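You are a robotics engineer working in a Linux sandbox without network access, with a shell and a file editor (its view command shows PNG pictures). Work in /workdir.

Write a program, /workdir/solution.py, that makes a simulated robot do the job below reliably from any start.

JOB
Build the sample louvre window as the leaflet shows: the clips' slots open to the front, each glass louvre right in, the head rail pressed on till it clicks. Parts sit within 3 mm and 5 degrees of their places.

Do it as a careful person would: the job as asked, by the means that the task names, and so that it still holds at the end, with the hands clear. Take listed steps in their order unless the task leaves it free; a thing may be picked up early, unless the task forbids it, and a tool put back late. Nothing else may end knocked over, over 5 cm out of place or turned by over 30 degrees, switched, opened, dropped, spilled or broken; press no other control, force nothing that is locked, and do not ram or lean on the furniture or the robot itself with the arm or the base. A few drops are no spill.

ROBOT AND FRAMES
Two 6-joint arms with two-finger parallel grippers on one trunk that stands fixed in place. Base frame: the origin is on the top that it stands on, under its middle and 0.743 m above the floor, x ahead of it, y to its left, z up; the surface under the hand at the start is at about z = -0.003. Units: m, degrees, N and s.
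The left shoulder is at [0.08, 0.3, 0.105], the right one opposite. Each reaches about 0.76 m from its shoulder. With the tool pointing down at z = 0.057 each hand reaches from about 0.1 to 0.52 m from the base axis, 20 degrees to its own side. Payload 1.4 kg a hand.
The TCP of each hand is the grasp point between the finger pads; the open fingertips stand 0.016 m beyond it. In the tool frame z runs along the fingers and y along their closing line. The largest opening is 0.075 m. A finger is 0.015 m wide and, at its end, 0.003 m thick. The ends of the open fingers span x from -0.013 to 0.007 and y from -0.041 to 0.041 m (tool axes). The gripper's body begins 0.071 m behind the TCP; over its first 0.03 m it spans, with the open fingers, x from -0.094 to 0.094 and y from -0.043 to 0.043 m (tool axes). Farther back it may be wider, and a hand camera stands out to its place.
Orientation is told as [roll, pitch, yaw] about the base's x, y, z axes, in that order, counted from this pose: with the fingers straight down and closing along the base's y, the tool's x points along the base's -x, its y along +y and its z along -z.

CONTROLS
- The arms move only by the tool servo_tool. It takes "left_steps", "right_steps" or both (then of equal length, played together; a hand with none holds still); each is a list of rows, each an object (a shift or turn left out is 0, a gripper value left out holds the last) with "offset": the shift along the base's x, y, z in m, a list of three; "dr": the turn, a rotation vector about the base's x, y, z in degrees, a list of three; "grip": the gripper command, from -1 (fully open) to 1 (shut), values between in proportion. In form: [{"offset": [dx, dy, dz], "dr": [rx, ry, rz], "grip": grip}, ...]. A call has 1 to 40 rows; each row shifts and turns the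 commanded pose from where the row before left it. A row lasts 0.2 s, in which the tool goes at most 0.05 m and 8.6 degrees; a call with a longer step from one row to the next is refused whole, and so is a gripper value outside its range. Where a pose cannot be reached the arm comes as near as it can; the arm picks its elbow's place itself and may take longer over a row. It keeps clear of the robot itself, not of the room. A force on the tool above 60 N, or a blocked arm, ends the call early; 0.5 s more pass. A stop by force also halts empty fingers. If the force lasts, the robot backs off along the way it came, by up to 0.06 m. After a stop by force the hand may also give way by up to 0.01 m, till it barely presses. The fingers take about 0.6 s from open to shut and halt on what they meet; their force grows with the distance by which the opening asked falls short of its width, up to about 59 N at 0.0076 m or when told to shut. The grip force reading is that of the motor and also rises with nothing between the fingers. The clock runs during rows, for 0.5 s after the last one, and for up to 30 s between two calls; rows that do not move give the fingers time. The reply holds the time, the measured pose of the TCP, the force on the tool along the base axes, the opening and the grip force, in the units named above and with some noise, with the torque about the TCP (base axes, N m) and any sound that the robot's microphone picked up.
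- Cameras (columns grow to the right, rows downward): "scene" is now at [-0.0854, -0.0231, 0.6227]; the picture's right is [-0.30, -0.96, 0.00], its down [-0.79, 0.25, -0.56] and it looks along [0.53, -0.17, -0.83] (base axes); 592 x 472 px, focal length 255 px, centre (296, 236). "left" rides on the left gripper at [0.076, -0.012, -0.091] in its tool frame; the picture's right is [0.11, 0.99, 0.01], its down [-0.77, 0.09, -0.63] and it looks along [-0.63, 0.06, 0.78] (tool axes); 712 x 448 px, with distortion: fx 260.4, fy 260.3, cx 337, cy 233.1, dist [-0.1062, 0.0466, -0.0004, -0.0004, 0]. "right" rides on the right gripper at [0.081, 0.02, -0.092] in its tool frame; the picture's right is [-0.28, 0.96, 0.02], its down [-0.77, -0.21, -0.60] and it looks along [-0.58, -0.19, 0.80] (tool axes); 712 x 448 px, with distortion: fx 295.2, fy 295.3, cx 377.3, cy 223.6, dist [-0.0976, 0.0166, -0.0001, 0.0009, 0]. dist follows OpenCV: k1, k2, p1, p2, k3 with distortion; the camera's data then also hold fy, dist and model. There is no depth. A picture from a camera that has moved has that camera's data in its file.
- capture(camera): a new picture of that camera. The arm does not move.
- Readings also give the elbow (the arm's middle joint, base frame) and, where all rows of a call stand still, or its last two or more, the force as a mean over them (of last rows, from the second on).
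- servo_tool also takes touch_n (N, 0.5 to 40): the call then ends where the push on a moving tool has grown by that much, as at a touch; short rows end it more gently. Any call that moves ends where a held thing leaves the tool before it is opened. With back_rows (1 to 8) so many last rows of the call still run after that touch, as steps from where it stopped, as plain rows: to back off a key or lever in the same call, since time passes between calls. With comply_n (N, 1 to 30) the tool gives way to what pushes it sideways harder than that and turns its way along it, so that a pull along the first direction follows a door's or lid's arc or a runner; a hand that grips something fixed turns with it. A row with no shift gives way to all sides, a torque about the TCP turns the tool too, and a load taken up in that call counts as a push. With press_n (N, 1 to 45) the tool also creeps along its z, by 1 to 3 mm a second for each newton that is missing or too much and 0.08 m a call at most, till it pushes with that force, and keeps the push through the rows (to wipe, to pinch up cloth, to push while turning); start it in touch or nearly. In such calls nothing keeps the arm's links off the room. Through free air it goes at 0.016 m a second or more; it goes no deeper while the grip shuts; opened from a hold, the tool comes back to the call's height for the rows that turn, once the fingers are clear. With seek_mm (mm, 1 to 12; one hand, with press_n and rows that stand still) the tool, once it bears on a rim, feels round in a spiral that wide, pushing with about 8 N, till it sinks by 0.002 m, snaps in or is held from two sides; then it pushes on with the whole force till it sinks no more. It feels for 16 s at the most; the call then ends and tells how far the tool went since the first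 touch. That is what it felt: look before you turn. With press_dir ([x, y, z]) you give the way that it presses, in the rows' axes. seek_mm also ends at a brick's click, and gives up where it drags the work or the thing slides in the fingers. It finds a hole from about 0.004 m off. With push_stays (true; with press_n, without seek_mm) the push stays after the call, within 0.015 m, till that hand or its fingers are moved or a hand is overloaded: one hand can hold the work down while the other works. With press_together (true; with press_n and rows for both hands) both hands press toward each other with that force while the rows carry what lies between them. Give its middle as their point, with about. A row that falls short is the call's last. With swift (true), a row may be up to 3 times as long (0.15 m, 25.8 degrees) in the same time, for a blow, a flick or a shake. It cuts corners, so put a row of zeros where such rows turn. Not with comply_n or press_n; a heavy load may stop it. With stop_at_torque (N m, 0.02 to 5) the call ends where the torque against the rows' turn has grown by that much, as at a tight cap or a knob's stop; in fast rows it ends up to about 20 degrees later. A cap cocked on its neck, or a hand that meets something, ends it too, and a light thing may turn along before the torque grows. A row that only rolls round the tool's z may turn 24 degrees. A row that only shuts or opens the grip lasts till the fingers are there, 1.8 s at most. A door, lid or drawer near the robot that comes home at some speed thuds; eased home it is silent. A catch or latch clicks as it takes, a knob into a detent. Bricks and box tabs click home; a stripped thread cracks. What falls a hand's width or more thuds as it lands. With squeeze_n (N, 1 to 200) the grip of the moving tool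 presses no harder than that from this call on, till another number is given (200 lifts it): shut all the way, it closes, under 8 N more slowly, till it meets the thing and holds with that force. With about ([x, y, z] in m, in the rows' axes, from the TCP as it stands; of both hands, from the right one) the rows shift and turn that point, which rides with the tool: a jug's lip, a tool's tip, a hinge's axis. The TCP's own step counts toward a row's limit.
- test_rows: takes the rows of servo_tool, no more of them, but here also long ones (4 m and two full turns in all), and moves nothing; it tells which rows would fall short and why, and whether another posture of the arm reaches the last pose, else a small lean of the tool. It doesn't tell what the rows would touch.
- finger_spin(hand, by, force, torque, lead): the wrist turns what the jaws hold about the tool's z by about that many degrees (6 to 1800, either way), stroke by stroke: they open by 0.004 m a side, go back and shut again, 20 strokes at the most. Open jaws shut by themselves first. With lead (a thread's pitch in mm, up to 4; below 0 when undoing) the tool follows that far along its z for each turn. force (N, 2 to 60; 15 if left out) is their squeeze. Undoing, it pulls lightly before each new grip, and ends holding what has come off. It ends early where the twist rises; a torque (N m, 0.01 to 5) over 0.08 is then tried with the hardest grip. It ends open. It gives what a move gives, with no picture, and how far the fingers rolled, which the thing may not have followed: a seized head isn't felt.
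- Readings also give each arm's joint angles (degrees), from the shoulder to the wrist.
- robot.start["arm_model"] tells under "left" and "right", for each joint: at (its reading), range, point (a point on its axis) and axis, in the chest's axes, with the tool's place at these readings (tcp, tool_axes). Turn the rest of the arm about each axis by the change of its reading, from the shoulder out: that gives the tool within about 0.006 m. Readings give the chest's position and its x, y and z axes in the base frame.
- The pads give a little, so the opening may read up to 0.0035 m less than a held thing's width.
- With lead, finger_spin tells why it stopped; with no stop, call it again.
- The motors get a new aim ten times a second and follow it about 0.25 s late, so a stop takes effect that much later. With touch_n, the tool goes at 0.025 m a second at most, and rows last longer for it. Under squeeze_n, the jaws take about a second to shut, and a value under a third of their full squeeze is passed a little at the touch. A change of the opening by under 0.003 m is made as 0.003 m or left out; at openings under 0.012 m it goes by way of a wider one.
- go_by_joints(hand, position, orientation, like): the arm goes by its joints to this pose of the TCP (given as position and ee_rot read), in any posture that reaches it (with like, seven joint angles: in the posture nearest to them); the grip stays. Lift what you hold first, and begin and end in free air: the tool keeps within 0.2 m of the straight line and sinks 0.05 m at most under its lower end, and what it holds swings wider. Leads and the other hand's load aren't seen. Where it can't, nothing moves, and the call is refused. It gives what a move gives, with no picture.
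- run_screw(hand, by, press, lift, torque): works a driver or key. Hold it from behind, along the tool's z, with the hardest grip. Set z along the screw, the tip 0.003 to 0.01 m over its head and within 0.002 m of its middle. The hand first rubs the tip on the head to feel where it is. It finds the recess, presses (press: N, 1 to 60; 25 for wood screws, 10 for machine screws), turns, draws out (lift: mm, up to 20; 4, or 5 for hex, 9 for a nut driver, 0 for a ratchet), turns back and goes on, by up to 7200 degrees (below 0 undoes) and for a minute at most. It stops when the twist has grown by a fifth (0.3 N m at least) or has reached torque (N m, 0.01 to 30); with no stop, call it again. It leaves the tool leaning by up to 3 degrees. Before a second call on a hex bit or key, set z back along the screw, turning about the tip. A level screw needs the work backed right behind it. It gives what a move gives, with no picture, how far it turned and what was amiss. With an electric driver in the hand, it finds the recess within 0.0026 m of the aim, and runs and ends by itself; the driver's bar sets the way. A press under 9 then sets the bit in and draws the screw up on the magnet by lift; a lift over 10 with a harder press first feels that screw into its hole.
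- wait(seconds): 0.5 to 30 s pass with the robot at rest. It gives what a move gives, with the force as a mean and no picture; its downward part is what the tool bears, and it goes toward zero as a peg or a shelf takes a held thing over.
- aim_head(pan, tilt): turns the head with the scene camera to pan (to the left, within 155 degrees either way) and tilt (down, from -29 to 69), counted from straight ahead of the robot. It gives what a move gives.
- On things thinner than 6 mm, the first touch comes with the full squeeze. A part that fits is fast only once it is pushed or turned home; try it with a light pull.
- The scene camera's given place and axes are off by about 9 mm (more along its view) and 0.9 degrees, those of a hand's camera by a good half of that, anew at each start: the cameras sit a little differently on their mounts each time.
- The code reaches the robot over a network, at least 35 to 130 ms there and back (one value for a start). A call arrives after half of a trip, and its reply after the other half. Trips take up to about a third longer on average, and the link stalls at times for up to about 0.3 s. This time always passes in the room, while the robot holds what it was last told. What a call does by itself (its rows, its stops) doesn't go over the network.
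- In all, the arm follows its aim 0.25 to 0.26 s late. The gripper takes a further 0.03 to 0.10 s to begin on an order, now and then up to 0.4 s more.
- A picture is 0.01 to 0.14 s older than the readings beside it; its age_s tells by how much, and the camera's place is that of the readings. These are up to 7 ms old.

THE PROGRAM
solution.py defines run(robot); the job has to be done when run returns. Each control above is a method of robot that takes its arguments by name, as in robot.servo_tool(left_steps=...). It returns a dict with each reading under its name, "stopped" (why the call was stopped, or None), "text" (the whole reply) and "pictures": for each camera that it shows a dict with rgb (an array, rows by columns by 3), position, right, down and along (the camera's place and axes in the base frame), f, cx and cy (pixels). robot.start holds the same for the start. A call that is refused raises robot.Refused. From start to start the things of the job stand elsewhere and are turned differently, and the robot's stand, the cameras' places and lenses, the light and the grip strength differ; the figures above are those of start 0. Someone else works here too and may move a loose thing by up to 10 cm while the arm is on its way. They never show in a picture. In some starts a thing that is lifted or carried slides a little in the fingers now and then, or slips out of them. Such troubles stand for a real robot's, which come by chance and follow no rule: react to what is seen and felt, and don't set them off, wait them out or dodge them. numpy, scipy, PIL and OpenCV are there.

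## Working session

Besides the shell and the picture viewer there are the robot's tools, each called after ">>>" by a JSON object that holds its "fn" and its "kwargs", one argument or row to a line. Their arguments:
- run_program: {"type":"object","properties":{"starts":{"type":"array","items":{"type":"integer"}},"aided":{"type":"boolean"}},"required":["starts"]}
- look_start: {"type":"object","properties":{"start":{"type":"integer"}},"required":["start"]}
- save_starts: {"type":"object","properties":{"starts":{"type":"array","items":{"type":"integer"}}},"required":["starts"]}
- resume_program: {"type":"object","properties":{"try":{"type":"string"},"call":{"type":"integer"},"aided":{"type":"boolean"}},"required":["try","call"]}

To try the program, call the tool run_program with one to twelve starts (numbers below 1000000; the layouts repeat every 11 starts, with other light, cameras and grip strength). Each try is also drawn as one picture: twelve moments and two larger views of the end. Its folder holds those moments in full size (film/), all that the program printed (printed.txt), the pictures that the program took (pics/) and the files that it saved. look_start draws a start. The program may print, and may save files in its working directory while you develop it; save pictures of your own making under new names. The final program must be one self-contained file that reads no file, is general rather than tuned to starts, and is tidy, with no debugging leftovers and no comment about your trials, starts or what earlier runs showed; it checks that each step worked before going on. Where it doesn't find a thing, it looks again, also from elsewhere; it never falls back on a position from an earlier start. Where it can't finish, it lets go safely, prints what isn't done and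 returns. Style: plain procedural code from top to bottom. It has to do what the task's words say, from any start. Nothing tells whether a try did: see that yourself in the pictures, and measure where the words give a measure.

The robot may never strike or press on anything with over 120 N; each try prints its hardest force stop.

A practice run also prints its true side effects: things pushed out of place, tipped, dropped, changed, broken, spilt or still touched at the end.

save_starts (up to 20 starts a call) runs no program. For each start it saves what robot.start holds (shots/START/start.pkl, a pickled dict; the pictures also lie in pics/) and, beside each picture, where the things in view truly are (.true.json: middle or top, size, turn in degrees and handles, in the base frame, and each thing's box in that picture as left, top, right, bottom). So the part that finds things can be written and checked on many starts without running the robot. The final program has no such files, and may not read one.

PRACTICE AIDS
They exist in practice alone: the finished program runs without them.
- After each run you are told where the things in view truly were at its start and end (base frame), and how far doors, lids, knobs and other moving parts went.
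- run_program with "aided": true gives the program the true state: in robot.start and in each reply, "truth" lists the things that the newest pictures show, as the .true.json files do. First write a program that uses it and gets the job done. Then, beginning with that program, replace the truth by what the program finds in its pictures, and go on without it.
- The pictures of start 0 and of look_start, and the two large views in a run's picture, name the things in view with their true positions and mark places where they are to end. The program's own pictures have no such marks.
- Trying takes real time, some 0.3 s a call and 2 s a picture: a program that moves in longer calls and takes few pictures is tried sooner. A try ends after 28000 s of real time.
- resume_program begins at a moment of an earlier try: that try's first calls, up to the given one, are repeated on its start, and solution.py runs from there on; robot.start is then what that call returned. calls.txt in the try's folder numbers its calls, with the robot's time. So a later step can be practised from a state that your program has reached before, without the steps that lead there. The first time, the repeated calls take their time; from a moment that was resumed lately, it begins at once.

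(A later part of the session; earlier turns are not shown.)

```bash
cd /workdir && cat dev/mk.sh dev/final.sh && sh dev/final.sh; wc -l solution.py; cp solution.py dev/final_064.py; sh dev/mk.sh dev/t0.py; wc -l solution.py; cat dev/t0.py
```

```text
cat src/*.py "$@" dev/wrap.py > solution.py
cat src/*.py | grep -v '  # dev$' > solution.py
python -m pyflakes solution.py 2>/dev/null; python -c "import ast;ast.parse(open('/workdir/solution.py').read())"
awk 'length>120{print FILENAME": "FNR" "length}' solution.py; grep -n "note(\|trace(\|checkpoint(" solution.py; wc -l solution.py
2079 solution.py
2079 solution.py
2166 solution.py
```

```bash
cd /workdir && cat src/g.py
```

```text
# ------------------------------------------------------------------ building

NUDGE = np.array([3, 3, 0.3, 0.6, 0.1, 1])
SEATED = np.array([0.5, 0.5, 0.7, 1, 0.5, 0.7])


def watch(arm, point, side, whim):
    """Takes that hand to where it sees a point of the frame from one of the frame's sides."""
    target, side = apply(place(W.frame), np.multiply(point, size())), place(W.frame)[:3, :3] @ side
    shots = (look(arm, target, distance, side, cone, W.frame, whim, askance=28)
             for distance, cone in ((245, 35), (290, 50), (210, 65)))
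    return next(filter(None, shots), None)


def edges_of(shot, thing):
    """Pixels and normals of the edges that a thing should show in a picture."""
    m = relative(shot, thing, W.x)
    return outline(shot, m, thing.kind, in_view(shot, thing, m))


def measure(part):
    """Sees with both hands where the frame and the held part are. False if one of them is gone."""
    arm, frame_seen, part_seen = part.on, [], []
    for each in (arm, other_arm(arm)):
        shot = take(each)
        frame_seen.append(observe(shot, W.frame, NUDGE))
        part_seen.append(observe(shot, part, SLIP))
    return holds(arm, part) and any(part_seen) and part_seen[1] is not False and any(frame_seen)


def offset(part, at):
    """Shift and turn of a part against a pose in the frame, in that pose's axes."""
    return minus(inv(place(W.frame) @ at) @ place(part), np.eye(4))


def proud(part, at):
    """How far the worse end of a part stands out beyond a pose in the frame."""
    miss = offset(part, at)
    note("proud", part.kind.name, miss)  # dev
    return miss[2] + np.radians(abs(miss[4])) * part.kind.corners[-1, 0] if norm(miss[:2]) < 7 else np.inf


def holding_at(part, at):
    """The tool pose that brings a held part to this pose in the frame."""
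    return carrying(part.on, place(W.frame) @ at)


def ways_round(part):
    """The turns after which a part is the same as before."""
    return pose(turn=[0 * Z, 180 * Z, 180 * X, 180 * Y][:4 if part.kind is LOUVRE else 2 if part is W.rail else 1])


def face_outward(part, seat):
    """Of the ways round that a held part fits its seat, takes the easiest one for the arm."""
    ways = part.pose @ ways_round(part)
    part.pose = ways[leeway(solve(part.on, place(W.frame) @ seat @ inv(ways))).argmax()]


def lead_in(part, ways, inside, *view):
    """Tries ways of poses in the frame, the first three by sight and the rest by feel, till a part is inside."""
    arm, name = part.on, part.kind.name
    if not travel(arm, solve(arm, holding_at(part, ways[0][0]))):
        raise Trouble("the " + name + " did not get to the frame")
    arm.bound = solve(arm, holding_at(part, inside @ pose(-50 * Z)))
    shots = (watch(other_arm(arm), *view, whim) for whim in (5, 100, 200))
    if not any(shot and len(edges_of(shot, part)[0]) > 40 and len(edges_of(shot, W.frame)[0]) > 130 for shot in shots):
        rest(other_arm(arm))
    arm.bound = None
    for far, near, nearest, *by_feel in ways:
        for at, tolerance in ((near, 3), (nearest, 1.3)):
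            if not measure(part):
                raise Trouble("the " + name + " or the frame is out of place")
            glide(arm, holding_at(part, at), step=5)
            settle(arm, holding_at(part, at), tolerance, 2)
        note("nearest", offset(part, nearest))  # dev
        glide(arm, *holding_at(part, np.repeat(by_feel, 4, 0)), step=2)
        if measure(part) and proud(part, inside) < 0:
            return
        if not holds(arm, part):
            set_opening(arm, opening_for(part, inv(part.pose)))
        glide(arm, pose(20 * (place(W.frame) @ inside)[:3, 2]) @ tool(arm), holding_at(part, far), step=4)
        settle(arm, holding_at(part, far), 3, 1)
    raise Trouble("the " + name + " does not go in")


def stands_out(shot, part):
    """Whether a picture shows those edges of a part that the rest of the work would not give as well."""
    (at, normals), things = edges_of(shot, part), W.things
    W.things = [t for t in things if t is not part]
    own = (cdist(at, np.vstack([edges_of(shot, t)[0] for t in whole(W.frame)])) > 3).all(1)
    W.things = things
    note("own", own.sum(), round(nearness(shot, at, normals, 2.5)[own].sum() / (own.sum() + 3), 2))  # dev
    return nearness(shot, at, normals, 2.5)[own].sum() > 0.38 * (own.sum() + 3)


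def confirm(arm, part, side):
    """Sees with that hand, if need be from several places, that a part sits in its seat."""
    shot = take(arm)
    for attempt in range(7):
        if shot and observe(shot, W.frame, NUDGE) and observe(shot, part, 3 * SEATED):
            miss = offset(part, part.pose)
            note("seated", part.kind.name, miss)  # dev
            near = abs(miss[2]) < 3 and norm(miss[:2]) < 6 and norm(miss[3:]) < 5  # sideways, the seat holds it
            if near and stands_out(shot, part):
                rest(W.left)
                return
            put(part, W.frame, place(W.frame) @ part.pose, SEATED)
        rest(other_arm(arm))
        if attempt == 2:
            search(W.frame)
        shot = watch(arm, np.minimum(part.pose[:3, 3] / size(), 150), side, 200)
    search(part)
    raise Trouble("the " + part.kind.name + " did not stay in its seat")


def lower(clip, height):
    """Takes a clip down its channel as far as the hand has room, easing off wherever it sticks."""
    arm, heights, stuck = clip.on, range(JAMB_TOP - 18, height, -4), 0
    # Drawn a little toward the shoulder, the clip comes free as the wrist yields, instead of wedging.
    down = holding_at(clip, pose(1.5 * X) @ np.array([clip_at(clip.kind, h) for h in heights]))
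    down = down[:max(3, np.cumprod(clearance(arm, solve(arm, down), 60, [clip]) > 4).sum())]
    done = 0
    while done < len(down) and stuck < 3:
        steps = down[done:done + 4]
        glide(arm, *steps, step=5)
        lag = minus(tool(arm), steps[-1])[2]
        note("lower", done, minus(tool(arm), steps[-1]))  # dev
        done += len(steps)
        if lag > 5:
            done, stuck = max(0, done - 1 - int(lag / 4)), stuck + 1
            glide(arm, *(down[done] @ spin(Y, [0, 2, -2, 0])), step=2)
    return down[0]


def fit_clip(kind, level):
    """Dips a corner of the clip's foot into the channel, slides it to the walls, stands it up and lowers it."""
    turn_frame()
    arm, height, clip = W.right, SILL_TOP + level * CLIP_HEIGHT, fetch(spare(kind))

    def at(lean, gap, rise, pull=0):
        # Under a downward push the soft wrist yields outward, away from the near jamb's back wall.
        return pose(X * (pull if kind is RIGHT_CLIP else 0.4 * gap)) @ leaning(kind, lean, gap, rise)

    ways = [[at(0.7, 2, 25), at(1, gap, 9), at(1, gap, 5), at(1, gap, -3), at(1, gap, -10, 2),
             at(1, -1.5, -10, 5), at(0, -1.5, -11, 5), at(0, 0, -16)] for gap in (1.7, 2.5, 1, 2)]
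    lead_in(clip, ways, clip_at(kind, JAMB_TOP - 6), (kind.side * CLIP_X, 0, 170), (0, -1, 0.5))
    top = lower(clip, height)
    if holds(arm, clip) and offset(clip, clip_at(kind, JAMB_TOP - 12))[2] > 0:
        glide(arm, pose(Z * 30) @ top, holding_at(clip, ways[0][0]), step=4)
        raise Trouble("the " + kind.name + " sticks at the top of its channel")
    set_opening(arm, 44 * size() + 15)
    put(clip, W.frame, place(W.frame) @ clip_at(kind, height), SEATED)
    glide(arm, top, before(arm, pose(Z * 19) @ top, 30), step=15)
    confirm(W.left, clip, (-0.4 * kind.side, -1, 0.6))


def fit_louvre(level):
    """Leads one corner of a louvre into the mouth of its slot, then the other, and pushes it right in."""
    turn_frame()
    arm, louvre, corner = W.left, take_louvre(), np.array([97.7, 0, -35]) * size()
    height = SILL_TOP + level * CLIP_HEIGHT
    seat = scaled(spin(X, 90 - SLOT_SLOPE, (0, 13.9, height + 5.7)) @ pose(Z * 35))
    face_outward(louvre, seat)

    def at(out, lead=0, gap=0, up=0, twist=0):
        turn = np.degrees(np.array([0, lead, -twist]) / (2 * corner[0]))
        return seat @ pose(corner + (-gap, up, out * size()), turn) @ pose(-corner)

    ways = [[at(out, 14, gap, up) for out in (78, 62, 57, 44)]
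            + [at(44, 14, gap, 4), at(37, 16, gap, 3), at(37, 16, -2, 0, -2.5), at(37, 7, -2, 0, -2.5),
               at(37, 7, -2, 0, 2.5), at(32, 0, -1, 0, 1.5)]
            for gap, up in ((2.5, -2.5), (3.5, -3.5), (2.5, -1.5), (4, -2.5))]
    lead_in(louvre, ways, at(39), (0, -35, height + 26), (0, -0.2, 1))
    for beyond in (4, 9, 15):
        glide(arm, holding_at(louvre, at(-beyond)), step=3)
        seen = measure(louvre)
        if not seen or proud(louvre, seat) < 1.5:
            break
    if holds(arm, louvre) and not ((seen or check(W.right, W.frame)) and proud(louvre, seat) < 2.5):
        glide(arm, holding_at(louvre, at(78)), step=4)
        raise Trouble("the louvre does not go right in")
    home = tool(arm)
    put(louvre, W.frame, place(W.frame) @ seat, SEATED)
    glide(arm, home)
    set_opening(arm, 26)
    glide(arm, home @ pose(-55 * Z), step=12)
    confirm(W.right, louvre, (0, -0.3, 1))


def clicked():
    return "snap" in W.heard or "click" in W.heard


def press(arm, at, point, force):
    """Presses down with a point of the tool, ever harder till the rail clicks or that force is reached."""
    q = solve(arm, at)
    way = q - np.outer(np.arange(0, force + 5, 4), give(arm, q, point))
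    for i in range(1, len(way)):
        if clicked() or arm.force[2] > force or not follow(arm, way[[i]], still=2):
            break
    note("pressed", 4 * i, arm.force, minus(tool(arm), at))  # dev
    follow(arm, way[i - 1::-1])


def fit_rail():
    """Dips the back edges of the rail's plugs into the jambs, slides them to the wall and pushes them in."""
    turn_frame()
    arm, rail, seat = W.right, take_rail(), scaled(spin(Z, 180, Z * JAMB_TOP))
    face_outward(rail, seat)
    W.heard = ""

    def at(lean, x, gap, rise, dip=0):
        edge = np.array([0, -11.5, -10]) * size()
        return seat @ pose((x, edge[1] + gap, rise), (9 * lean, dip, 0)) @ pose(-edge)

    ways = [[at(0.7, 0, gap, 22), at(1, x, gap, 8), at(1, x, gap, 4), at(1, x, gap, -3), at(1, x, gap, -8, 1),
             at(1, x, -4, -8, 1), at(0, x, -3, -10, 1), at(0, -1, -1, -15, 2.5)]
            for x, gap in ((-0.7, 1.5), (-2, 2.5), (0.5, 0.5), (-3, 1.5))]
    lead_in(rail, ways, seat @ pose(Z * 8.5 * size()), (0, 0, 170), (0, -1, 0.3))
    press(arm, tool(arm), 10 * Z, 10)
    home = tool(arm)
    put(rail, W.frame, place(W.frame) @ seat @ pose(Z * (0 if clicked() else 1.5)), SEATED)
    glide(arm, home)
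    set_opening(arm, 58)
    glide(arm, before(arm, home, 22), before(arm, home), step=12)
    confirm(W.left, rail, (0, -1, 0.3))


def press_rail_home():
    """Till the rail clicks, presses on its middle and its ends with the fingers as upright as they go."""
    arm = W.right
    for x in (0, 70, -50, 0):
        poses = place(W.frame) @ scaled(spin(Z, 180, (x, 0, JAMB_TOP + 17))) @ spin(Y, np.arange(170, 140, -2))
        poses = poses @ pose(-16 * Z)
        target = poses[np.minimum(leeway(solve(arm, poses)), 5).argmax()]
        if not clicked() and travel(arm, solve(arm, before(arm, target))):
            if observe(take(arm), W.rail, SEATED) is False:
                raise Trouble("the frame is out of place")
            set_opening(arm, 12)
            glide(arm, pose(Z * 6) @ target, step=8)
            settle(arm, pose(Z * 6) @ target, 2, 2)
            press(arm, target, 16 * Z, 52)
            glide(arm, pose(Z * 6) @ target, before(arm, target), step=12)
    if not clicked():
        raise Trouble("the head rail does not click")
    put(W.rail, W.frame, place(W.frame) @ scaled(spin(Z, 180, Z * JAMB_TOP)), SEATED)
    confirm(W.left, W.rail, (0, -1, 0.3))


# ------------------------------------------------------------------ the job


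def put_away(arm):
    """Sets down what a hand holds: where it was taken, or else on a free place. False if there is none."""
    thing = held(arm)
    places = list(place(thing.home[0]) @ thing.home[1] @ ways_round(thing))
    if thing.kind is not LOUVRE:
        places += [pose(np.r_[spot - places[0][:2, 3], 0]) @ places[0] for spot in free_spots(thing, ())]
    for at in [pose(Z * lift) @ at for lift in (0, 4, 8) for at in places]:
        if ease(arm, thing, at, (inv(place(thing)) @ tool(arm))[None])[0] > 0:
            set_down(arm, at)
            return True
    return False


def recover():
    """After a step has failed: finds what has fallen and the frame, and frees the hands for a new try."""
    for arm in W.arms:
        send(arm, [], still=3)
        if held(arm):
            observe(take(arm), held(arm), 3 * SLIP)
    search(W.frame)
    while W.fallen:
        search(W.fallen.pop())
    for arm in W.arms:
        if held(arm) and held(arm).kind is not LOUVRE:
            put_away(arm)
        rest(arm)


def persist(step, *arguments):
    for attempt in range(5):
        try:
            if attempt:
                recover()
            return step(*arguments)
        except Trouble as trouble:
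            if attempt == 4:
                raise
            print("Trying again:", trouble)


def clear_hands():
    """Sets down whatever the hands still hold and takes them away from the work."""
    for arm in W.arms:
        try:
            if held(arm) and not put_away(arm):
                print("Still in the %s hand, for want of a safe place: a %s." % (arm.name, held(arm).kind.name))
            rest(arm)
        except (Trouble, Lost, W.robot.Refused) as trouble:
            print("While clearing the %s hand: %s." % (arm.name, trouble))


def run(robot):
    begin(robot)
    try:
        survey()
        checkpoint("survey")  # dev
        persist(turn_frame)  # dev
        checkpoint("frame")  # dev
        for level in range(4):
            for kind in (LEFT_CLIP, RIGHT_CLIP):
                persist(fit_clip, kind, level)
                checkpoint(kind.name[0].upper() + str(level))  # dev
            persist(fit_louvre, level)
            checkpoint("G" + str(level))  # dev
        persist(fit_rail)
        persist(press_rail_home)
        print("The window is built.")
    except (Trouble, Lost, robot.Refused) as trouble:
        missing = [t.kind.name for t in spare(LEFT_CLIP, RIGHT_CLIP, LOUVRE, RAIL)]
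        print("The window is not finished: %s. Parts found but not fitted: %s." % (trouble, missing))
    clear_hands()
```

>>> {"fn": "run_program", "kwargs": {
  "starts": [79,80,81,82,83,84,85,86,87,88,89,90]
}}

```text
start 79: the program ran to its end; ended at 998 s after 529 calls; force stops 0; side effects: none; picture: runs/064_start79/film.png
truly, at the start (base frame, m): louvre frame middle [0.31, -0.101, 0.092], turned -129.0 degrees; left blade clip middle [0.571, -0.282, 0.017], turned 13.0 degrees; right blade clip middle [0.197, 0.025, 0.017], turned -53.0 degrees; glass louvre middle [0.305, 0.206, 0.038], turned 124.0 degrees; left blade clip middle [0.63, -0.231, 0.017], turned 149.0 degrees; right blade clip middle [0.568, -0.392, 0.017], turned 120.0 degrees; glass louvre middle [0.276, 0.186, 0.038], turned 124.0 degrees; left blade clip middle [0.073, 0.11, 0.017], turned 137.0 degrees; right blade clip middle [0.452, -0.237, 0.017], turned -34.0 degrees; glass louvre middle [0.247, 0.167, 0.038], turned 124.0 degrees; left blade clip middle [0.094, -0.119, 0.017], turned -121.0 degrees; right blade clip middle [0.128, 0.022, 0.017], turned 159.0 degrees; glass louvre middle [0.218, 0.147, 0.038], turned 124.0 degrees; head rail middle [0.647, -0.128, 0.01], turned 154.0 degrees; blade stand middle [0.262, 0.177, 0.01], turned 124.0 degrees; leaflet middle [0.524, -0.554, 0.121], turned 150.0 degrees
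truly, at the end (base frame, m): louvre frame middle [0.345, -0.136, 0.092], turned -149.0 degrees; left blade clip middle [0.428, -0.088, 0.156], turned -149.0 degrees; right blade clip middle [0.263, -0.185, 0.12], turned -149.0 degrees; glass louvre middle [0.34, -0.124, 0.162], turned 31.0 degrees; left blade clip middle [0.427, -0.088, 0.12], turned -148.0 degrees; right blade clip middle [0.264, -0.185, 0.046], turned -150.0 degrees; glass louvre middle [0.338, -0.125, 0.125], turned 30.0 degrees; left blade clip middle [0.427, -0.088, 0.083], turned -149.0 degrees; right blade clip middle [0.264, -0.185, 0.156], turned -151.0 degrees; glass louvre middle [0.339, -0.125, 0.088], turned 31.0 degrees; left blade clip middle [0.427, -0.088, 0.046], turned -149.0 degrees; right blade clip middle [0.264, -0.185, 0.083], turned -150.0 degrees; glass louvre middle [0.339, -0.124, 0.051], turned 31.0 degrees; head rail middle [0.345, -0.136, 0.188], turned -149.0 degrees; blade stand middle [0.262, 0.177, 0.01], turned 124.0 degrees; leaflet middle [0.523, -0.555, 0.121], turned 150.0 degrees

start 80: the program ran to its end; ended at 1244 s after 605 calls; force stops 0; side effects: none; picture: runs/064_start80/film.png
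truly, at the start (base frame, m): louvre frame middle [0.484, -0.154, 0.101], turned 48.0 degrees; left blade clip middle [0.679, -0.245, 0.013], turned 29.0 degrees; right blade clip middle [0.696, -0.39, 0.013], turned 84.0 degrees; glass louvre middle [0.367, 0.176, 0.038], turned 149.0 degrees; left blade clip middle [0.363, -0.044, 0.013], turned -173.0 degrees; right blade clip middle [0.603, -0.192, 0.013], turned -36.0 degrees; glass louvre middle [0.346, 0.141, 0.038], turned 149.0 degrees; left blade clip middle [0.115, -0.09, 0.013], turned 148.0 degrees; right blade clip middle [0.225, -0.051, 0.013], turned 123.0 degrees; glass louvre middle [0.324, 0.106, 0.038], turned 149.0 degrees; left blade clip middle [0.166, 0.038, 0.013], turned 21.0 degrees; right blade clip middle [0.567, -0.297, 0.013], turned 10.0 degrees; glass louvre middle [0.303, 0.071, 0.038], turned 149.0 degrees; head rail middle [0.743, -0.197, 0.006], turned 145.0 degrees; blade stand middle [0.335, 0.123, 0.006], turned 149.0 degrees; leaflet middle [0.531, -0.508, 0.116], turned 156.0 degrees
truly, at the end (base frame, m): louvre frame middle [0.347, -0.162, 0.101], turned -154.0 degrees; left blade clip middle [0.447, -0.113, 0.134], turned -153.0 degrees; right blade clip middle [0.696, -0.39, 0.013], turned 84.0 degrees; glass louvre middle [0.341, -0.147, 0.097], turned -154.0 degrees; left blade clip middle [0.447, -0.113, 0.048], turned -153.0 degrees; right blade clip middle [0.247, -0.212, 0.134], turned -155.0 degrees; glass louvre middle [0.339, -0.148, 0.054], turned -154.0 degrees; left blade clip middle [0.115, -0.09, 0.013], turned 148.0 degrees; right blade clip middle [0.247, -0.211, 0.048], turned -154.0 degrees; glass louvre middle [0.34, -0.148, 0.14], turned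 -154.0 degrees; left blade clip middle [0.447, -0.112, 0.091], turned -154.0 degrees; right blade clip middle [0.247, -0.212, 0.091], turned -155.0 degrees; glass louvre middle [0.303, 0.07, 0.038], turned 149.0 degrees; head rail middle [0.743, -0.197, 0.006], turned 145.0 degrees; blade stand middle [0.335, 0.123, 0.006], turned 149.0 degrees; leaflet middle [0.531, -0.508, 0.116], turned 156.0 degrees

start 81: the program ran to its end; ended at 1316 s after 734 calls; force stops 0; side effects: none; picture: runs/064_start81/film.png
truly, at the start (base frame, m): louvre frame middle [0.426, -0.136, 0.106], turned -148.0 degrees; left blade clip middle [0.116, -0.092, 0.02], turned -83.0 degrees; right blade clip middle [0.424, -0.289, 0.02], turned 97.0 degrees; glass louvre middle [0.33, 0.216, 0.045], turned 124.0 degrees; left blade clip middle [0.198, 0.036, 0.02], turned -73.0 degrees; right blade clip middle [0.489, -0.412, 0.02], turned -38.0 degrees; glass louvre middle [0.297, 0.193, 0.045], turned 124.0 degrees; left blade clip middle [0.238, -0.051, 0.02], turned -46.0 degrees; right blade clip middle [0.584, -0.377, 0.02], turned -58.0 degrees; glass louvre middle [0.264, 0.17, 0.045], turned 124.0 degrees; left blade clip middle [0.366, -0.002, 0.02], turned 127.0 degrees; right blade clip middle [0.544, -0.475, 0.02], turned -73.0 degrees; glass louvre middle [0.23, 0.147, 0.045], turned 124.0 degrees; head rail middle [0.661, -0.315, 0.012], turned 97.0 degrees; blade stand middle [0.28, 0.181, 0.013], turned 124.0 degrees; leaflet middle [0.378, -0.553, 0.131], turned 125.0 degrees
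truly, at the end (base frame, m): louvre frame middle [0.349, -0.146, 0.106], turned -151.0 degrees; left blade clip middle [0.446, -0.094, 0.096], turned -151.0 degrees; right blade clip middle [0.254, -0.199, 0.054], turned -152.0 degrees; glass louvre middle [0.343, -0.132, 0.187], turned -151.0 degrees; left blade clip middle [0.446, -0.094, 0.054], turned -151.0 degrees; right blade clip middle [0.253, -0.198, 0.096], turned -151.0 degrees; glass louvre middle [0.343, -0.132, 0.145], turned -151.0 degrees; left blade clip middle [0.446, -0.094, 0.139], turned -151.0 degrees; right blade clip middle [0.253, -0.199, 0.181], turned -153.0 degrees; glass louvre middle [0.343, -0.132, 0.102], turned -152.0 degrees; left blade clip middle [0.446, -0.094, 0.181], turned -151.0 degrees; right blade clip middle [0.254, -0.199, 0.139], turned -152.0 degrees; glass louvre middle [0.343, -0.132, 0.06], turned -151.0 degrees; head rail middle [0.349, -0.146, 0.217], turned 29.0 degrees; blade stand middle [0.28, 0.181, 0.013], turned 124.0 degrees; leaflet middle [0.378, -0.553, 0.131], turned 125.0 degrees

start 82: the program ran to its end; ended at 1091 s after 572 calls; force stops 0; side effects: none; picture: runs/064_start82/film.png
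truly, at the start (base frame, m): louvre frame middle [0.34, -0.15, 0.085], turned 165.0 degrees; left blade clip middle [0.572, -0.242, 0.009], turned 176.0 degrees; right blade clip middle [0.659, -0.22, 0.009], turned -13.0 degrees; glass louvre middle [0.339, 0.203, 0.031], turned 130.0 degrees; left blade clip middle [0.189, 0.036, 0.009], turned 6.0 degrees; right blade clip middle [0.145, 0.106, 0.009], turned 147.0 degrees; glass louvre middle [0.312, 0.18, 0.031], turned 130.0 degrees; left blade clip middle [0.677, -0.297, 0.009], turned -71.0 degrees; right blade clip middle [0.514, -0.371, 0.009], turned -67.0 degrees; glass louvre middle [0.285, 0.157, 0.031], turned 130.0 degrees; left blade clip middle [0.122, -0.087, 0.009], turned -59.0 degrees; right blade clip middle [0.133, -0.028, 0.009], turned 90.0 degrees; glass louvre middle [0.258, 0.135, 0.031], turned 130.0 degrees; head rail middle [0.682, -0.065, 0.003], turned 153.0 degrees; blade stand middle [0.298, 0.169, 0.003], turned 130.0 degrees; leaflet middle [0.446, -0.549, 0.118], turned 143.0 degrees
truly, at the end (base frame, m): louvre frame middle [0.349, -0.139, 0.085], turned -151.0 degrees; left blade clip middle [0.433, -0.093, 0.076], turned -150.0 degrees; right blade clip middle [0.266, -0.186, 0.15], turned -151.0 degrees; glass louvre middle [0.344, -0.127, 0.155], turned -151.0 degrees; left blade clip middle [0.433, -0.093, 0.113], turned -151.0 degrees; right blade clip middle [0.266, -0.186, 0.076], turned -151.0 degrees; glass louvre middle [0.344, -0.127, 0.118], turned -151.0 degrees; left blade clip middle [0.434, -0.093, 0.15], turned -151.0 degrees; right blade clip middle [0.266, -0.186, 0.113], turned -152.0 degrees; glass louvre middle [0.343, -0.128, 0.081], turned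 -151.0 degrees; left blade clip middle [0.434, -0.092, 0.039], turned -151.0 degrees; right blade clip middle [0.266, -0.186, 0.039], turned -151.0 degrees; glass louvre middle [0.344, -0.127, 0.044], turned -151.0 degrees; head rail middle [0.349, -0.139, 0.182], turned 29.0 degrees; blade stand middle [0.298, 0.169, 0.003], turned 130.0 degrees; leaflet middle [0.446, -0.549, 0.118], turned 143.0 degrees

start 83: the program ran to its end; ended at 1031 s after 544 calls; force stops 0; side effects: none; picture: runs/064_start83/film.png
truly, at the start (base frame, m): louvre frame middle [0.376, -0.173, 0.092], turned -161.0 degrees; left blade clip middle [0.561, -0.319, 0.013], turned 125.0 degrees; right blade clip middle [0.23, -0.11, 0.013], turned 132.0 degrees; glass louvre middle [0.323, 0.215, 0.036], turned 136.0 degrees; left blade clip middle [0.145, -0.129, 0.013], turned -83.0 degrees; right blade clip middle [0.488, -0.472, 0.013], turned 99.0 degrees; glass louvre middle [0.297, 0.188, 0.036], turned 136.0 degrees; left blade clip middle [0.127, -0.046, 0.013], turned -104.0 degrees; right blade clip middle [0.623, -0.405, 0.013], turned -46.0 degrees; glass louvre middle [0.271, 0.161, 0.036], turned 136.0 degrees; left blade clip middle [0.223, 0.024, 0.013], turned 152.0 degrees; right blade clip middle [0.479, -0.405, 0.013], turned -46.0 degrees; glass louvre middle [0.245, 0.135, 0.036], turned 136.0 degrees; head rail middle [0.663, -0.294, 0.006], turned 120.0 degrees; leaflet middle [0.378, -0.605, 0.124], turned 135.0 degrees; blade stand middle [0.284, 0.175, 0.006], turned 136.0 degrees
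truly, at the end (base frame, m): louvre frame middle [0.359, -0.145, 0.092], turned -150.0 degrees; left blade clip middle [0.447, -0.095, 0.044], turned -150.0 degrees; right blade clip middle [0.272, -0.195, 0.083], turned -152.0 degrees; glass louvre middle [0.351, -0.133, 0.166], turned 30.0 degrees; left blade clip middle [0.447, -0.095, 0.083], turned -149.0 degrees; right blade clip middle [0.272, -0.195, 0.044], turned -150.0 degrees; glass louvre middle [0.353, -0.132, 0.127], turned 30.0 degrees; left blade clip middle [0.446, -0.095, 0.161], turned -150.0 degrees; right blade clip middle [0.272, -0.195, 0.161], turned -151.0 degrees; glass louvre middle [0.352, -0.132, 0.089], turned 30.0 degrees; left blade clip middle [0.447, -0.095, 0.122], turned -150.0 degrees; right blade clip middle [0.272, -0.195, 0.122], turned -151.0 degrees; glass louvre middle [0.353, -0.132, 0.05], turned -150.0 degrees; head rail middle [0.359, -0.145, 0.194], turned -150.0 degrees; blade stand middle [0.284, 0.174, 0.006], turned 136.0 degrees; leaflet middle [0.378, -0.605, 0.124], turned 135.0 degrees

start 84: the program ran to its end; ended at 1123 s after 620 calls; force stops 0; side effects: none; picture: runs/064_start84/film.png
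truly, at the start (base frame, m): louvre frame middle [0.442, -0.13, 0.108], turned -134.0 degrees; left blade clip middle [0.526, -0.267, 0.021], turned 68.0 degrees; right blade clip middle [0.267, -0.16, 0.021], turned 174.0 degrees; glass louvre middle [0.308, 0.221, 0.046], turned 141.0 degrees; left blade clip middle [0.657, -0.392, 0.021], turned 129.0 degrees; right blade clip middle [0.548, -0.378, 0.021], turned -124.0 degrees; glass louvre middle [0.282, 0.189, 0.046], turned 141.0 degrees; left blade clip middle [0.348, -0.082, 0.021], turned -56.0 degrees; right blade clip middle [0.598, -0.311, 0.021], turned -42.0 degrees; glass louvre middle [0.256, 0.158, 0.046], turned 141.0 degrees; left blade clip middle [0.265, 0.017, 0.021], turned -48.0 degrees; right blade clip middle [0.174, -0.023, 0.021], turned 135.0 degrees; glass louvre middle [0.231, 0.126, 0.046], turned 141.0 degrees; head rail middle [0.71, -0.16, 0.013], turned 177.0 degrees; blade stand middle [0.269, 0.174, 0.014], turned 141.0 degrees; leaflet middle [0.415, -0.509, 0.128], turned 133.0 degrees
truly, at the end (base frame, m): louvre frame middle [0.318, -0.132, 0.108], turned -147.0 degrees; left blade clip middle [0.411, -0.071, 0.184], turned -145.0 degrees; right blade clip middle [0.226, -0.193, 0.055], turned -148.0 degrees; glass louvre middle [0.309, -0.119, 0.19], turned 33.0 degrees; left blade clip middle [0.411, -0.071, 0.055], turned -146.0 degrees; right blade clip middle [0.226, -0.193, 0.141], turned -147.0 degrees; glass louvre middle [0.31, -0.119, 0.147], turned 33.0 degrees; left blade clip middle [0.411, -0.071, 0.141], turned -145.0 degrees; right blade clip middle [0.226, -0.193, 0.184], turned -147.0 degrees; glass louvre middle [0.311, -0.118, 0.104], turned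 33.0 degrees; left blade clip middle [0.412, -0.071, 0.098], turned -147.0 degrees; right blade clip middle [0.226, -0.193, 0.098], turned -148.0 degrees; glass louvre middle [0.31, -0.119, 0.061], turned 33.0 degrees; head rail middle [0.318, -0.132, 0.221], turned -147.0 degrees; blade stand middle [0.269, 0.173, 0.014], turned 141.0 degrees; leaflet middle [0.415, -0.509, 0.128], turned 133.0 degrees

start 85: the program ran to its end; ended at 1071 s after 581 calls; force stops 0; side effects: none; picture: runs/064_start85/film.png
truly, at the start (base frame, m): louvre frame middle [0.423, -0.032, 0.093], turned -107.0 degrees; left blade clip middle [0.493, -0.299, 0.016], turned 116.0 degrees; right blade clip middle [0.112, -0.078, 0.016], turned 112.0 degrees; glass louvre middle [0.257, 0.225, 0.038], turned 126.0 degrees; left blade clip middle [0.336, 0.094, 0.016], turned -19.0 degrees; right blade clip middle [0.575, -0.398, 0.016], turned -39.0 degrees; glass louvre middle [0.228, 0.204, 0.038], turned 126.0 degrees; left blade clip middle [0.129, 0.109, 0.016], turned -28.0 degrees; right blade clip middle [0.176, -0.123, 0.016], turned -159.0 degrees; glass louvre middle [0.198, 0.183, 0.038], turned 126.0 degrees; left blade clip middle [0.612, -0.275, 0.016], turned 152.0 degrees; right blade clip middle [0.523, -0.243, 0.016], turned -29.0 degrees; glass louvre middle [0.169, 0.162, 0.038], turned 126.0 degrees; head rail middle [0.712, -0.199, 0.009], turned 121.0 degrees; blade stand middle [0.213, 0.194, 0.009], turned 126.0 degrees; leaflet middle [0.449, -0.53, 0.122], turned 142.0 degrees
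truly, at the end (base frame, m): louvre frame middle [0.369, -0.149, 0.093], turned -153.0 degrees; left blade clip middle [0.457, -0.106, 0.122], turned -153.0 degrees; right blade clip middle [0.282, -0.193, 0.084], turned -154.0 degrees; glass louvre middle [0.364, -0.137, 0.052], turned -153.0 degrees; left blade clip middle [0.457, -0.106, 0.16], turned -153.0 degrees; right blade clip middle [0.282, -0.194, 0.16], turned -154.0 degrees; glass louvre middle [0.364, -0.137, 0.089], turned -153.0 degrees; left blade clip middle [0.457, -0.106, 0.084], turned -153.0 degrees; right blade clip middle [0.282, -0.193, 0.046], turned -153.0 degrees; glass louvre middle [0.364, -0.137, 0.127], turned -153.0 degrees; left blade clip middle [0.457, -0.106, 0.046], turned -153.0 degrees; right blade clip middle [0.282, -0.194, 0.122], turned -154.0 degrees; glass louvre middle [0.364, -0.137, 0.165], turned -153.0 degrees; head rail middle [0.369, -0.149, 0.192], turned -153.0 degrees; blade stand middle [0.213, 0.194, 0.009], turned 126.0 degrees; leaflet middle [0.449, -0.53, 0.122], turned 142.0 degrees

start 86: the program ran to its end; ended at 1069 s after 518 calls; force stops 0; side effects: none; picture: runs/064_start86/film.png
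truly, at the start (base frame, m): louvre frame middle [0.399, -0.141, 0.087], turned 71.0 degrees; left blade clip middle [0.586, -0.157, 0.012], turned 168.0 degrees; right blade clip middle [0.209, -0.006, 0.012], turned 146.0 degrees; glass louvre middle [0.274, 0.23, 0.034], turned 144.0 degrees; left blade clip middle [0.149, 0.048, 0.012], turned 148.0 degrees; right blade clip middle [0.772, -0.285, 0.012], turned 159.0 degrees; glass louvre middle [0.253, 0.201, 0.034], turned 144.0 degrees; left blade clip middle [0.224, -0.122, 0.012], turned 132.0 degrees; right blade clip middle [0.672, -0.31, 0.012], turned 130.0 degrees; glass louvre middle [0.232, 0.173, 0.034], turned 144.0 degrees; left blade clip middle [0.325, -0.032, 0.012], turned 135.0 degrees; right blade clip middle [0.556, -0.361, 0.012], turned 145.0 degrees; glass louvre middle [0.212, 0.144, 0.034], turned 144.0 degrees; head rail middle [0.711, -0.089, 0.006], turned 158.0 degrees; leaflet middle [0.453, -0.487, 0.123], turned 143.0 degrees; blade stand middle [0.243, 0.187, 0.006], turned 144.0 degrees
truly, at the end (base frame, m): louvre frame middle [0.362, -0.11, 0.087], turned -153.0 degrees; left blade clip middle [0.446, -0.067, 0.152], turned -154.0 degrees; right blade clip middle [0.277, -0.154, 0.079], turned -154.0 degrees; glass louvre middle [0.274, 0.23, 0.034], turned 144.0 degrees; left blade clip middle [0.447, -0.067, 0.115], turned -153.0 degrees; right blade clip middle [0.829, -0.296, 0.012], turned 97.0 degrees; glass louvre middle [0.357, -0.098, 0.121], turned -153.0 degrees; right blade clip middle [0.277, -0.154, 0.115], turned -154.0 degrees; glass louvre middle [0.356, -0.098, 0.047], turned -153.0 degrees; right blade clip middle [0.277, -0.154, 0.042], turned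 -153.0 degrees; glass louvre middle [0.356, -0.098, 0.084], turned -153.0 degrees; head rail middle [0.711, -0.089, 0.006], turned 158.0 degrees; blade stand middle [0.243, 0.187, 0.006], turned 144.0 degrees; leaflet middle [0.453, -0.487, 0.123], turned 143.0 degrees

start 87: the program ran to its end; ended at 1427 s after 729 calls; force stops 0; side effects: none; picture: runs/064_start87/film.png
truly, at the start (base frame, m): louvre frame middle [0.426, -0.134, 0.099], turned 63.0 degrees; left blade clip middle [0.666, -0.35, 0.016], turned -27.0 degrees; right blade clip middle [0.703, -0.272, 0.016], turned -43.0 degrees; glass louvre middle [0.374, 0.205, 0.039], turned 157.0 degrees; left blade clip middle [0.243, 0.011, 0.016], turned -24.0 degrees; right blade clip middle [0.178, 0.122, 0.016], turned 0.0 degrees; glass louvre middle [0.359, 0.169, 0.039], turned 157.0 degrees; left blade clip middle [0.064, -0.09, 0.016], turned 166.0 degrees; right blade clip middle [0.626, -0.221, 0.016], turned 28.0 degrees; glass louvre middle [0.343, 0.133, 0.039], turned 157.0 degrees; left blade clip middle [0.249, -0.111, 0.016], turned -171.0 degrees; right blade clip middle [0.565, -0.303, 0.016], turned 152.0 degrees; glass louvre middle [0.328, 0.097, 0.039], turned 157.0 degrees; head rail middle [0.751, -0.153, 0.008], turned 112.0 degrees; blade stand middle [0.351, 0.151, 0.009], turned 157.0 degrees; leaflet middle [0.568, -0.527, 0.127], turned 134.0 degrees
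truly, at the end (base frame, m): louvre frame middle [0.332, -0.153, 0.099], turned -154.0 degrees; left blade clip middle [0.427, -0.107, 0.171], turned -154.0 degrees; right blade clip middle [0.237, -0.2, 0.171], turned -155.0 degrees; glass louvre middle [0.326, -0.139, 0.177], turned -154.0 degrees; left blade clip middle [0.427, -0.107, 0.13], turned -154.0 degrees; right blade clip middle [0.237, -0.199, 0.089], turned -154.0 degrees; glass louvre middle [0.326, -0.139, 0.136], turned -154.0 degrees; left blade clip middle [0.427, -0.107, 0.089], turned -154.0 degrees; right blade clip middle [0.237, -0.199, 0.13], turned -154.0 degrees; glass louvre middle [0.326, -0.139, 0.095], turned -154.0 degrees; left blade clip middle [0.428, -0.107, 0.049], turned -154.0 degrees; right blade clip middle [0.237, -0.2, 0.049], turned -154.0 degrees; glass louvre middle [0.326, -0.139, 0.054], turned -154.0 degrees; head rail middle [0.332, -0.153, 0.206], turned 26.0 degrees; blade stand middle [0.351, 0.151, 0.009], turned 157.0 degrees; leaflet middle [0.568, -0.527, 0.127], turned 134.0 degrees

start 88: the program ran to its end; ended at 950 s after 533 calls; force stops 0; side effects: none; picture: runs/064_start88/film.png
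truly, at the start (base frame, m): louvre frame middle [0.322, -0.162, 0.094], turned -155.0 degrees; left blade clip middle [0.518, -0.406, 0.016], turned -76.0 degrees; right blade clip middle [0.069, -0.081, 0.016], turned 124.0 degrees; glass louvre middle [0.33, 0.125, 0.038], turned 129.0 degrees; left blade clip middle [0.12, -0.133, 0.016], turned 130.0 degrees; right blade clip middle [0.395, -0.431, 0.016], turned -87.0 degrees; glass louvre middle [0.301, 0.102, 0.038], turned 129.0 degrees; left blade clip middle [0.107, 0.095, 0.016], turned -42.0 degrees; right blade clip middle [0.165, -0.047, 0.016], turned -6.0 degrees; glass louvre middle [0.273, 0.079, 0.038], turned 129.0 degrees; left blade clip middle [0.415, -0.51, 0.016], turned 135.0 degrees; right blade clip middle [0.367, -0.327, 0.016], turned 93.0 degrees; glass louvre middle [0.245, 0.056, 0.038], turned 129.0 degrees; head rail middle [0.605, -0.337, 0.009], turned 111.0 degrees; blade stand middle [0.287, 0.09, 0.009], turned 129.0 degrees; leaflet middle [0.264, -0.601, 0.129], turned 128.0 degrees
truly, at the end (base frame, m): louvre frame middle [0.366, -0.125, 0.094], turned -149.0 degrees; left blade clip middle [0.452, -0.075, 0.161], turned -149.0 degrees; right blade clip middle [0.281, -0.176, 0.085], turned -150.0 degrees; glass louvre middle [0.36, -0.112, 0.052], turned -149.0 degrees; left blade clip middle [0.452, -0.075, 0.123], turned -149.0 degrees; right blade clip middle [0.281, -0.176, 0.161], turned -150.0 degrees; glass louvre middle [0.359, -0.113, 0.09], turned -150.0 degrees; left blade clip middle [0.452, -0.075, 0.046], turned -149.0 degrees; right blade clip middle [0.281, -0.176, 0.123], turned -150.0 degrees; glass louvre middle [0.359, -0.113, 0.128],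 turned -149.0 degrees; left blade clip middle [0.452, -0.075, 0.085], turned -148.0 degrees; right blade clip middle [0.281, -0.176, 0.046], turned -150.0 degrees; glass louvre middle [0.359, -0.113, 0.167], turned -149.0 degrees; head rail middle [0.366, -0.125, 0.194], turned -149.0 degrees; blade stand middle [0.287, 0.09, 0.009], turned 129.0 degrees; leaflet middle [0.264, -0.601, 0.129], turned 128.0 degrees

start 89: the program ran to its end; ended at 1236 s after 666 calls; force stops 0; side effects: none; picture: runs/064_start89/film.png
truly, at the start (base frame, m): louvre frame middle [0.349, -0.213, 0.093], turned 141.0 degrees; left blade clip middle [0.62, -0.27, 0.017], turned 45.0 degrees; right blade clip middle [0.699, -0.33, 0.017], turned -64.0 degrees; glass louvre middle [0.239, 0.205, 0.039], turned 141.0 degrees; left blade clip middle [0.352, 0.044, 0.017], turned -70.0 degrees; right blade clip middle [0.211, 0.011, 0.017], turned 125.0 degrees; glass louvre middle [0.217, 0.177, 0.039], turned 141.0 degrees; left blade clip middle [0.541, -0.288, 0.017], turned -176.0 degrees; right blade clip middle [0.205, -0.112, 0.017], turned 156.0 degrees; glass louvre middle [0.195, 0.15, 0.039], turned 141.0 degrees; left blade clip middle [0.105, -0.019, 0.017], turned 157.0 degrees; right blade clip middle [0.627, -0.396, 0.017], turned 139.0 degrees; glass louvre middle [0.173, 0.122, 0.039], turned 141.0 degrees; head rail middle [0.737, -0.149, 0.01], turned -73.0 degrees; blade stand middle [0.206, 0.163, 0.011], turned 141.0 degrees; leaflet middle [0.493, -0.552, 0.142], turned 141.0 degrees
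truly, at the end (base frame, m): louvre frame middle [0.383, -0.154, 0.093], turned -155.0 degrees; left blade clip middle [0.469, -0.113, 0.158], turned -155.0 degrees; right blade clip middle [0.296, -0.194, 0.158], turned -154.0 degrees; glass louvre middle [0.378, -0.141, 0.089], turned -155.0 degrees; left blade clip middle [0.47, -0.113, 0.121], turned -155.0 degrees; right blade clip middle [0.296, -0.194, 0.121], turned -155.0 degrees; glass louvre middle [0.378, -0.141, 0.052], turned -155.0 degrees; left blade clip middle [0.47, -0.113, 0.047], turned -155.0 degrees; right blade clip middle [0.296, -0.194, 0.084], turned -155.0 degrees; glass louvre middle [0.378, -0.141, 0.126], turned -155.0 degrees; right blade clip middle [0.296, -0.194, 0.047], turned -155.0 degrees; glass louvre middle [0.175, 0.121, 0.039], turned 141.0 degrees; head rail middle [0.737, -0.149, 0.01], turned -73.0 degrees; blade stand middle [0.206, 0.163, 0.011], turned 141.0 degrees; leaflet middle [0.493, -0.552, 0.142], turned 141.0 degrees

start 90: the program ran to its end; ended at 982 s after 548 calls; force stops 0; side effects: none; picture: runs/064_start90/film.png
truly, at the start (base frame, m): louvre frame middle [0.31, -0.101, 0.092], turned -129.0 degrees; left blade clip middle [0.571, -0.282, 0.017], turned 13.0 degrees; right blade clip middle [0.197, 0.025, 0.017], turned -53.0 degrees; glass louvre middle [0.305, 0.206, 0.038], turned 124.0 degrees; left blade clip middle [0.63, -0.231, 0.017], turned 149.0 degrees; right blade clip middle [0.568, -0.392, 0.017], turned 120.0 degrees; glass louvre middle [0.276, 0.186, 0.038], turned 124.0 degrees; left blade clip middle [0.073, 0.11, 0.017], turned 137.0 degrees; right blade clip middle [0.452, -0.237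, 0.017], turned -34.0 degrees; glass louvre middle [0.247, 0.167, 0.038], turned 124.0 degrees; left blade clip middle [0.094, -0.119, 0.017], turned -121.0 degrees; right blade clip middle [0.128, 0.022, 0.017], turned 159.0 degrees; glass louvre middle [0.218, 0.147, 0.038], turned 124.0 degrees; head rail middle [0.647, -0.128, 0.01], turned 154.0 degrees; blade stand middle [0.262, 0.177, 0.01], turned 124.0 degrees; leaflet middle [0.524, -0.554, 0.121], turned 150.0 degrees
truly, at the end (base frame, m): louvre frame middle [0.338, -0.134, 0.092], turned -151.0 degrees; left blade clip middle [0.421, -0.087, 0.12], turned -151.0 degrees; right blade clip middle [0.255, -0.181, 0.12], turned -152.0 degrees; glass louvre middle [0.331, -0.122, 0.162], turned -151.0 degrees; left blade clip middle [0.421, -0.088, 0.156], turned -149.0 degrees; right blade clip middle [0.255, -0.18, 0.046], turned -151.0 degrees; glass louvre middle [0.332, -0.122, 0.125], turned -151.0 degrees; left blade clip middle [0.421, -0.088, 0.083], turned -150.0 degrees; right blade clip middle [0.255, -0.181, 0.156], turned -151.0 degrees; glass louvre middle [0.331, -0.122, 0.088], turned 29.0 degrees; left blade clip middle [0.421, -0.088, 0.046], turned -151.0 degrees; right blade clip middle [0.255, -0.181, 0.083], turned -151.0 degrees; glass louvre middle [0.332, -0.122, 0.051], turned 29.0 degrees; head rail middle [0.338, -0.134, 0.188], turned -151.0 degrees; blade stand middle [0.262, 0.177, 0.01], turned 124.0 degrees; leaflet middle [0.524, -0.554, 0.121], turned 150.0 degrees
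```

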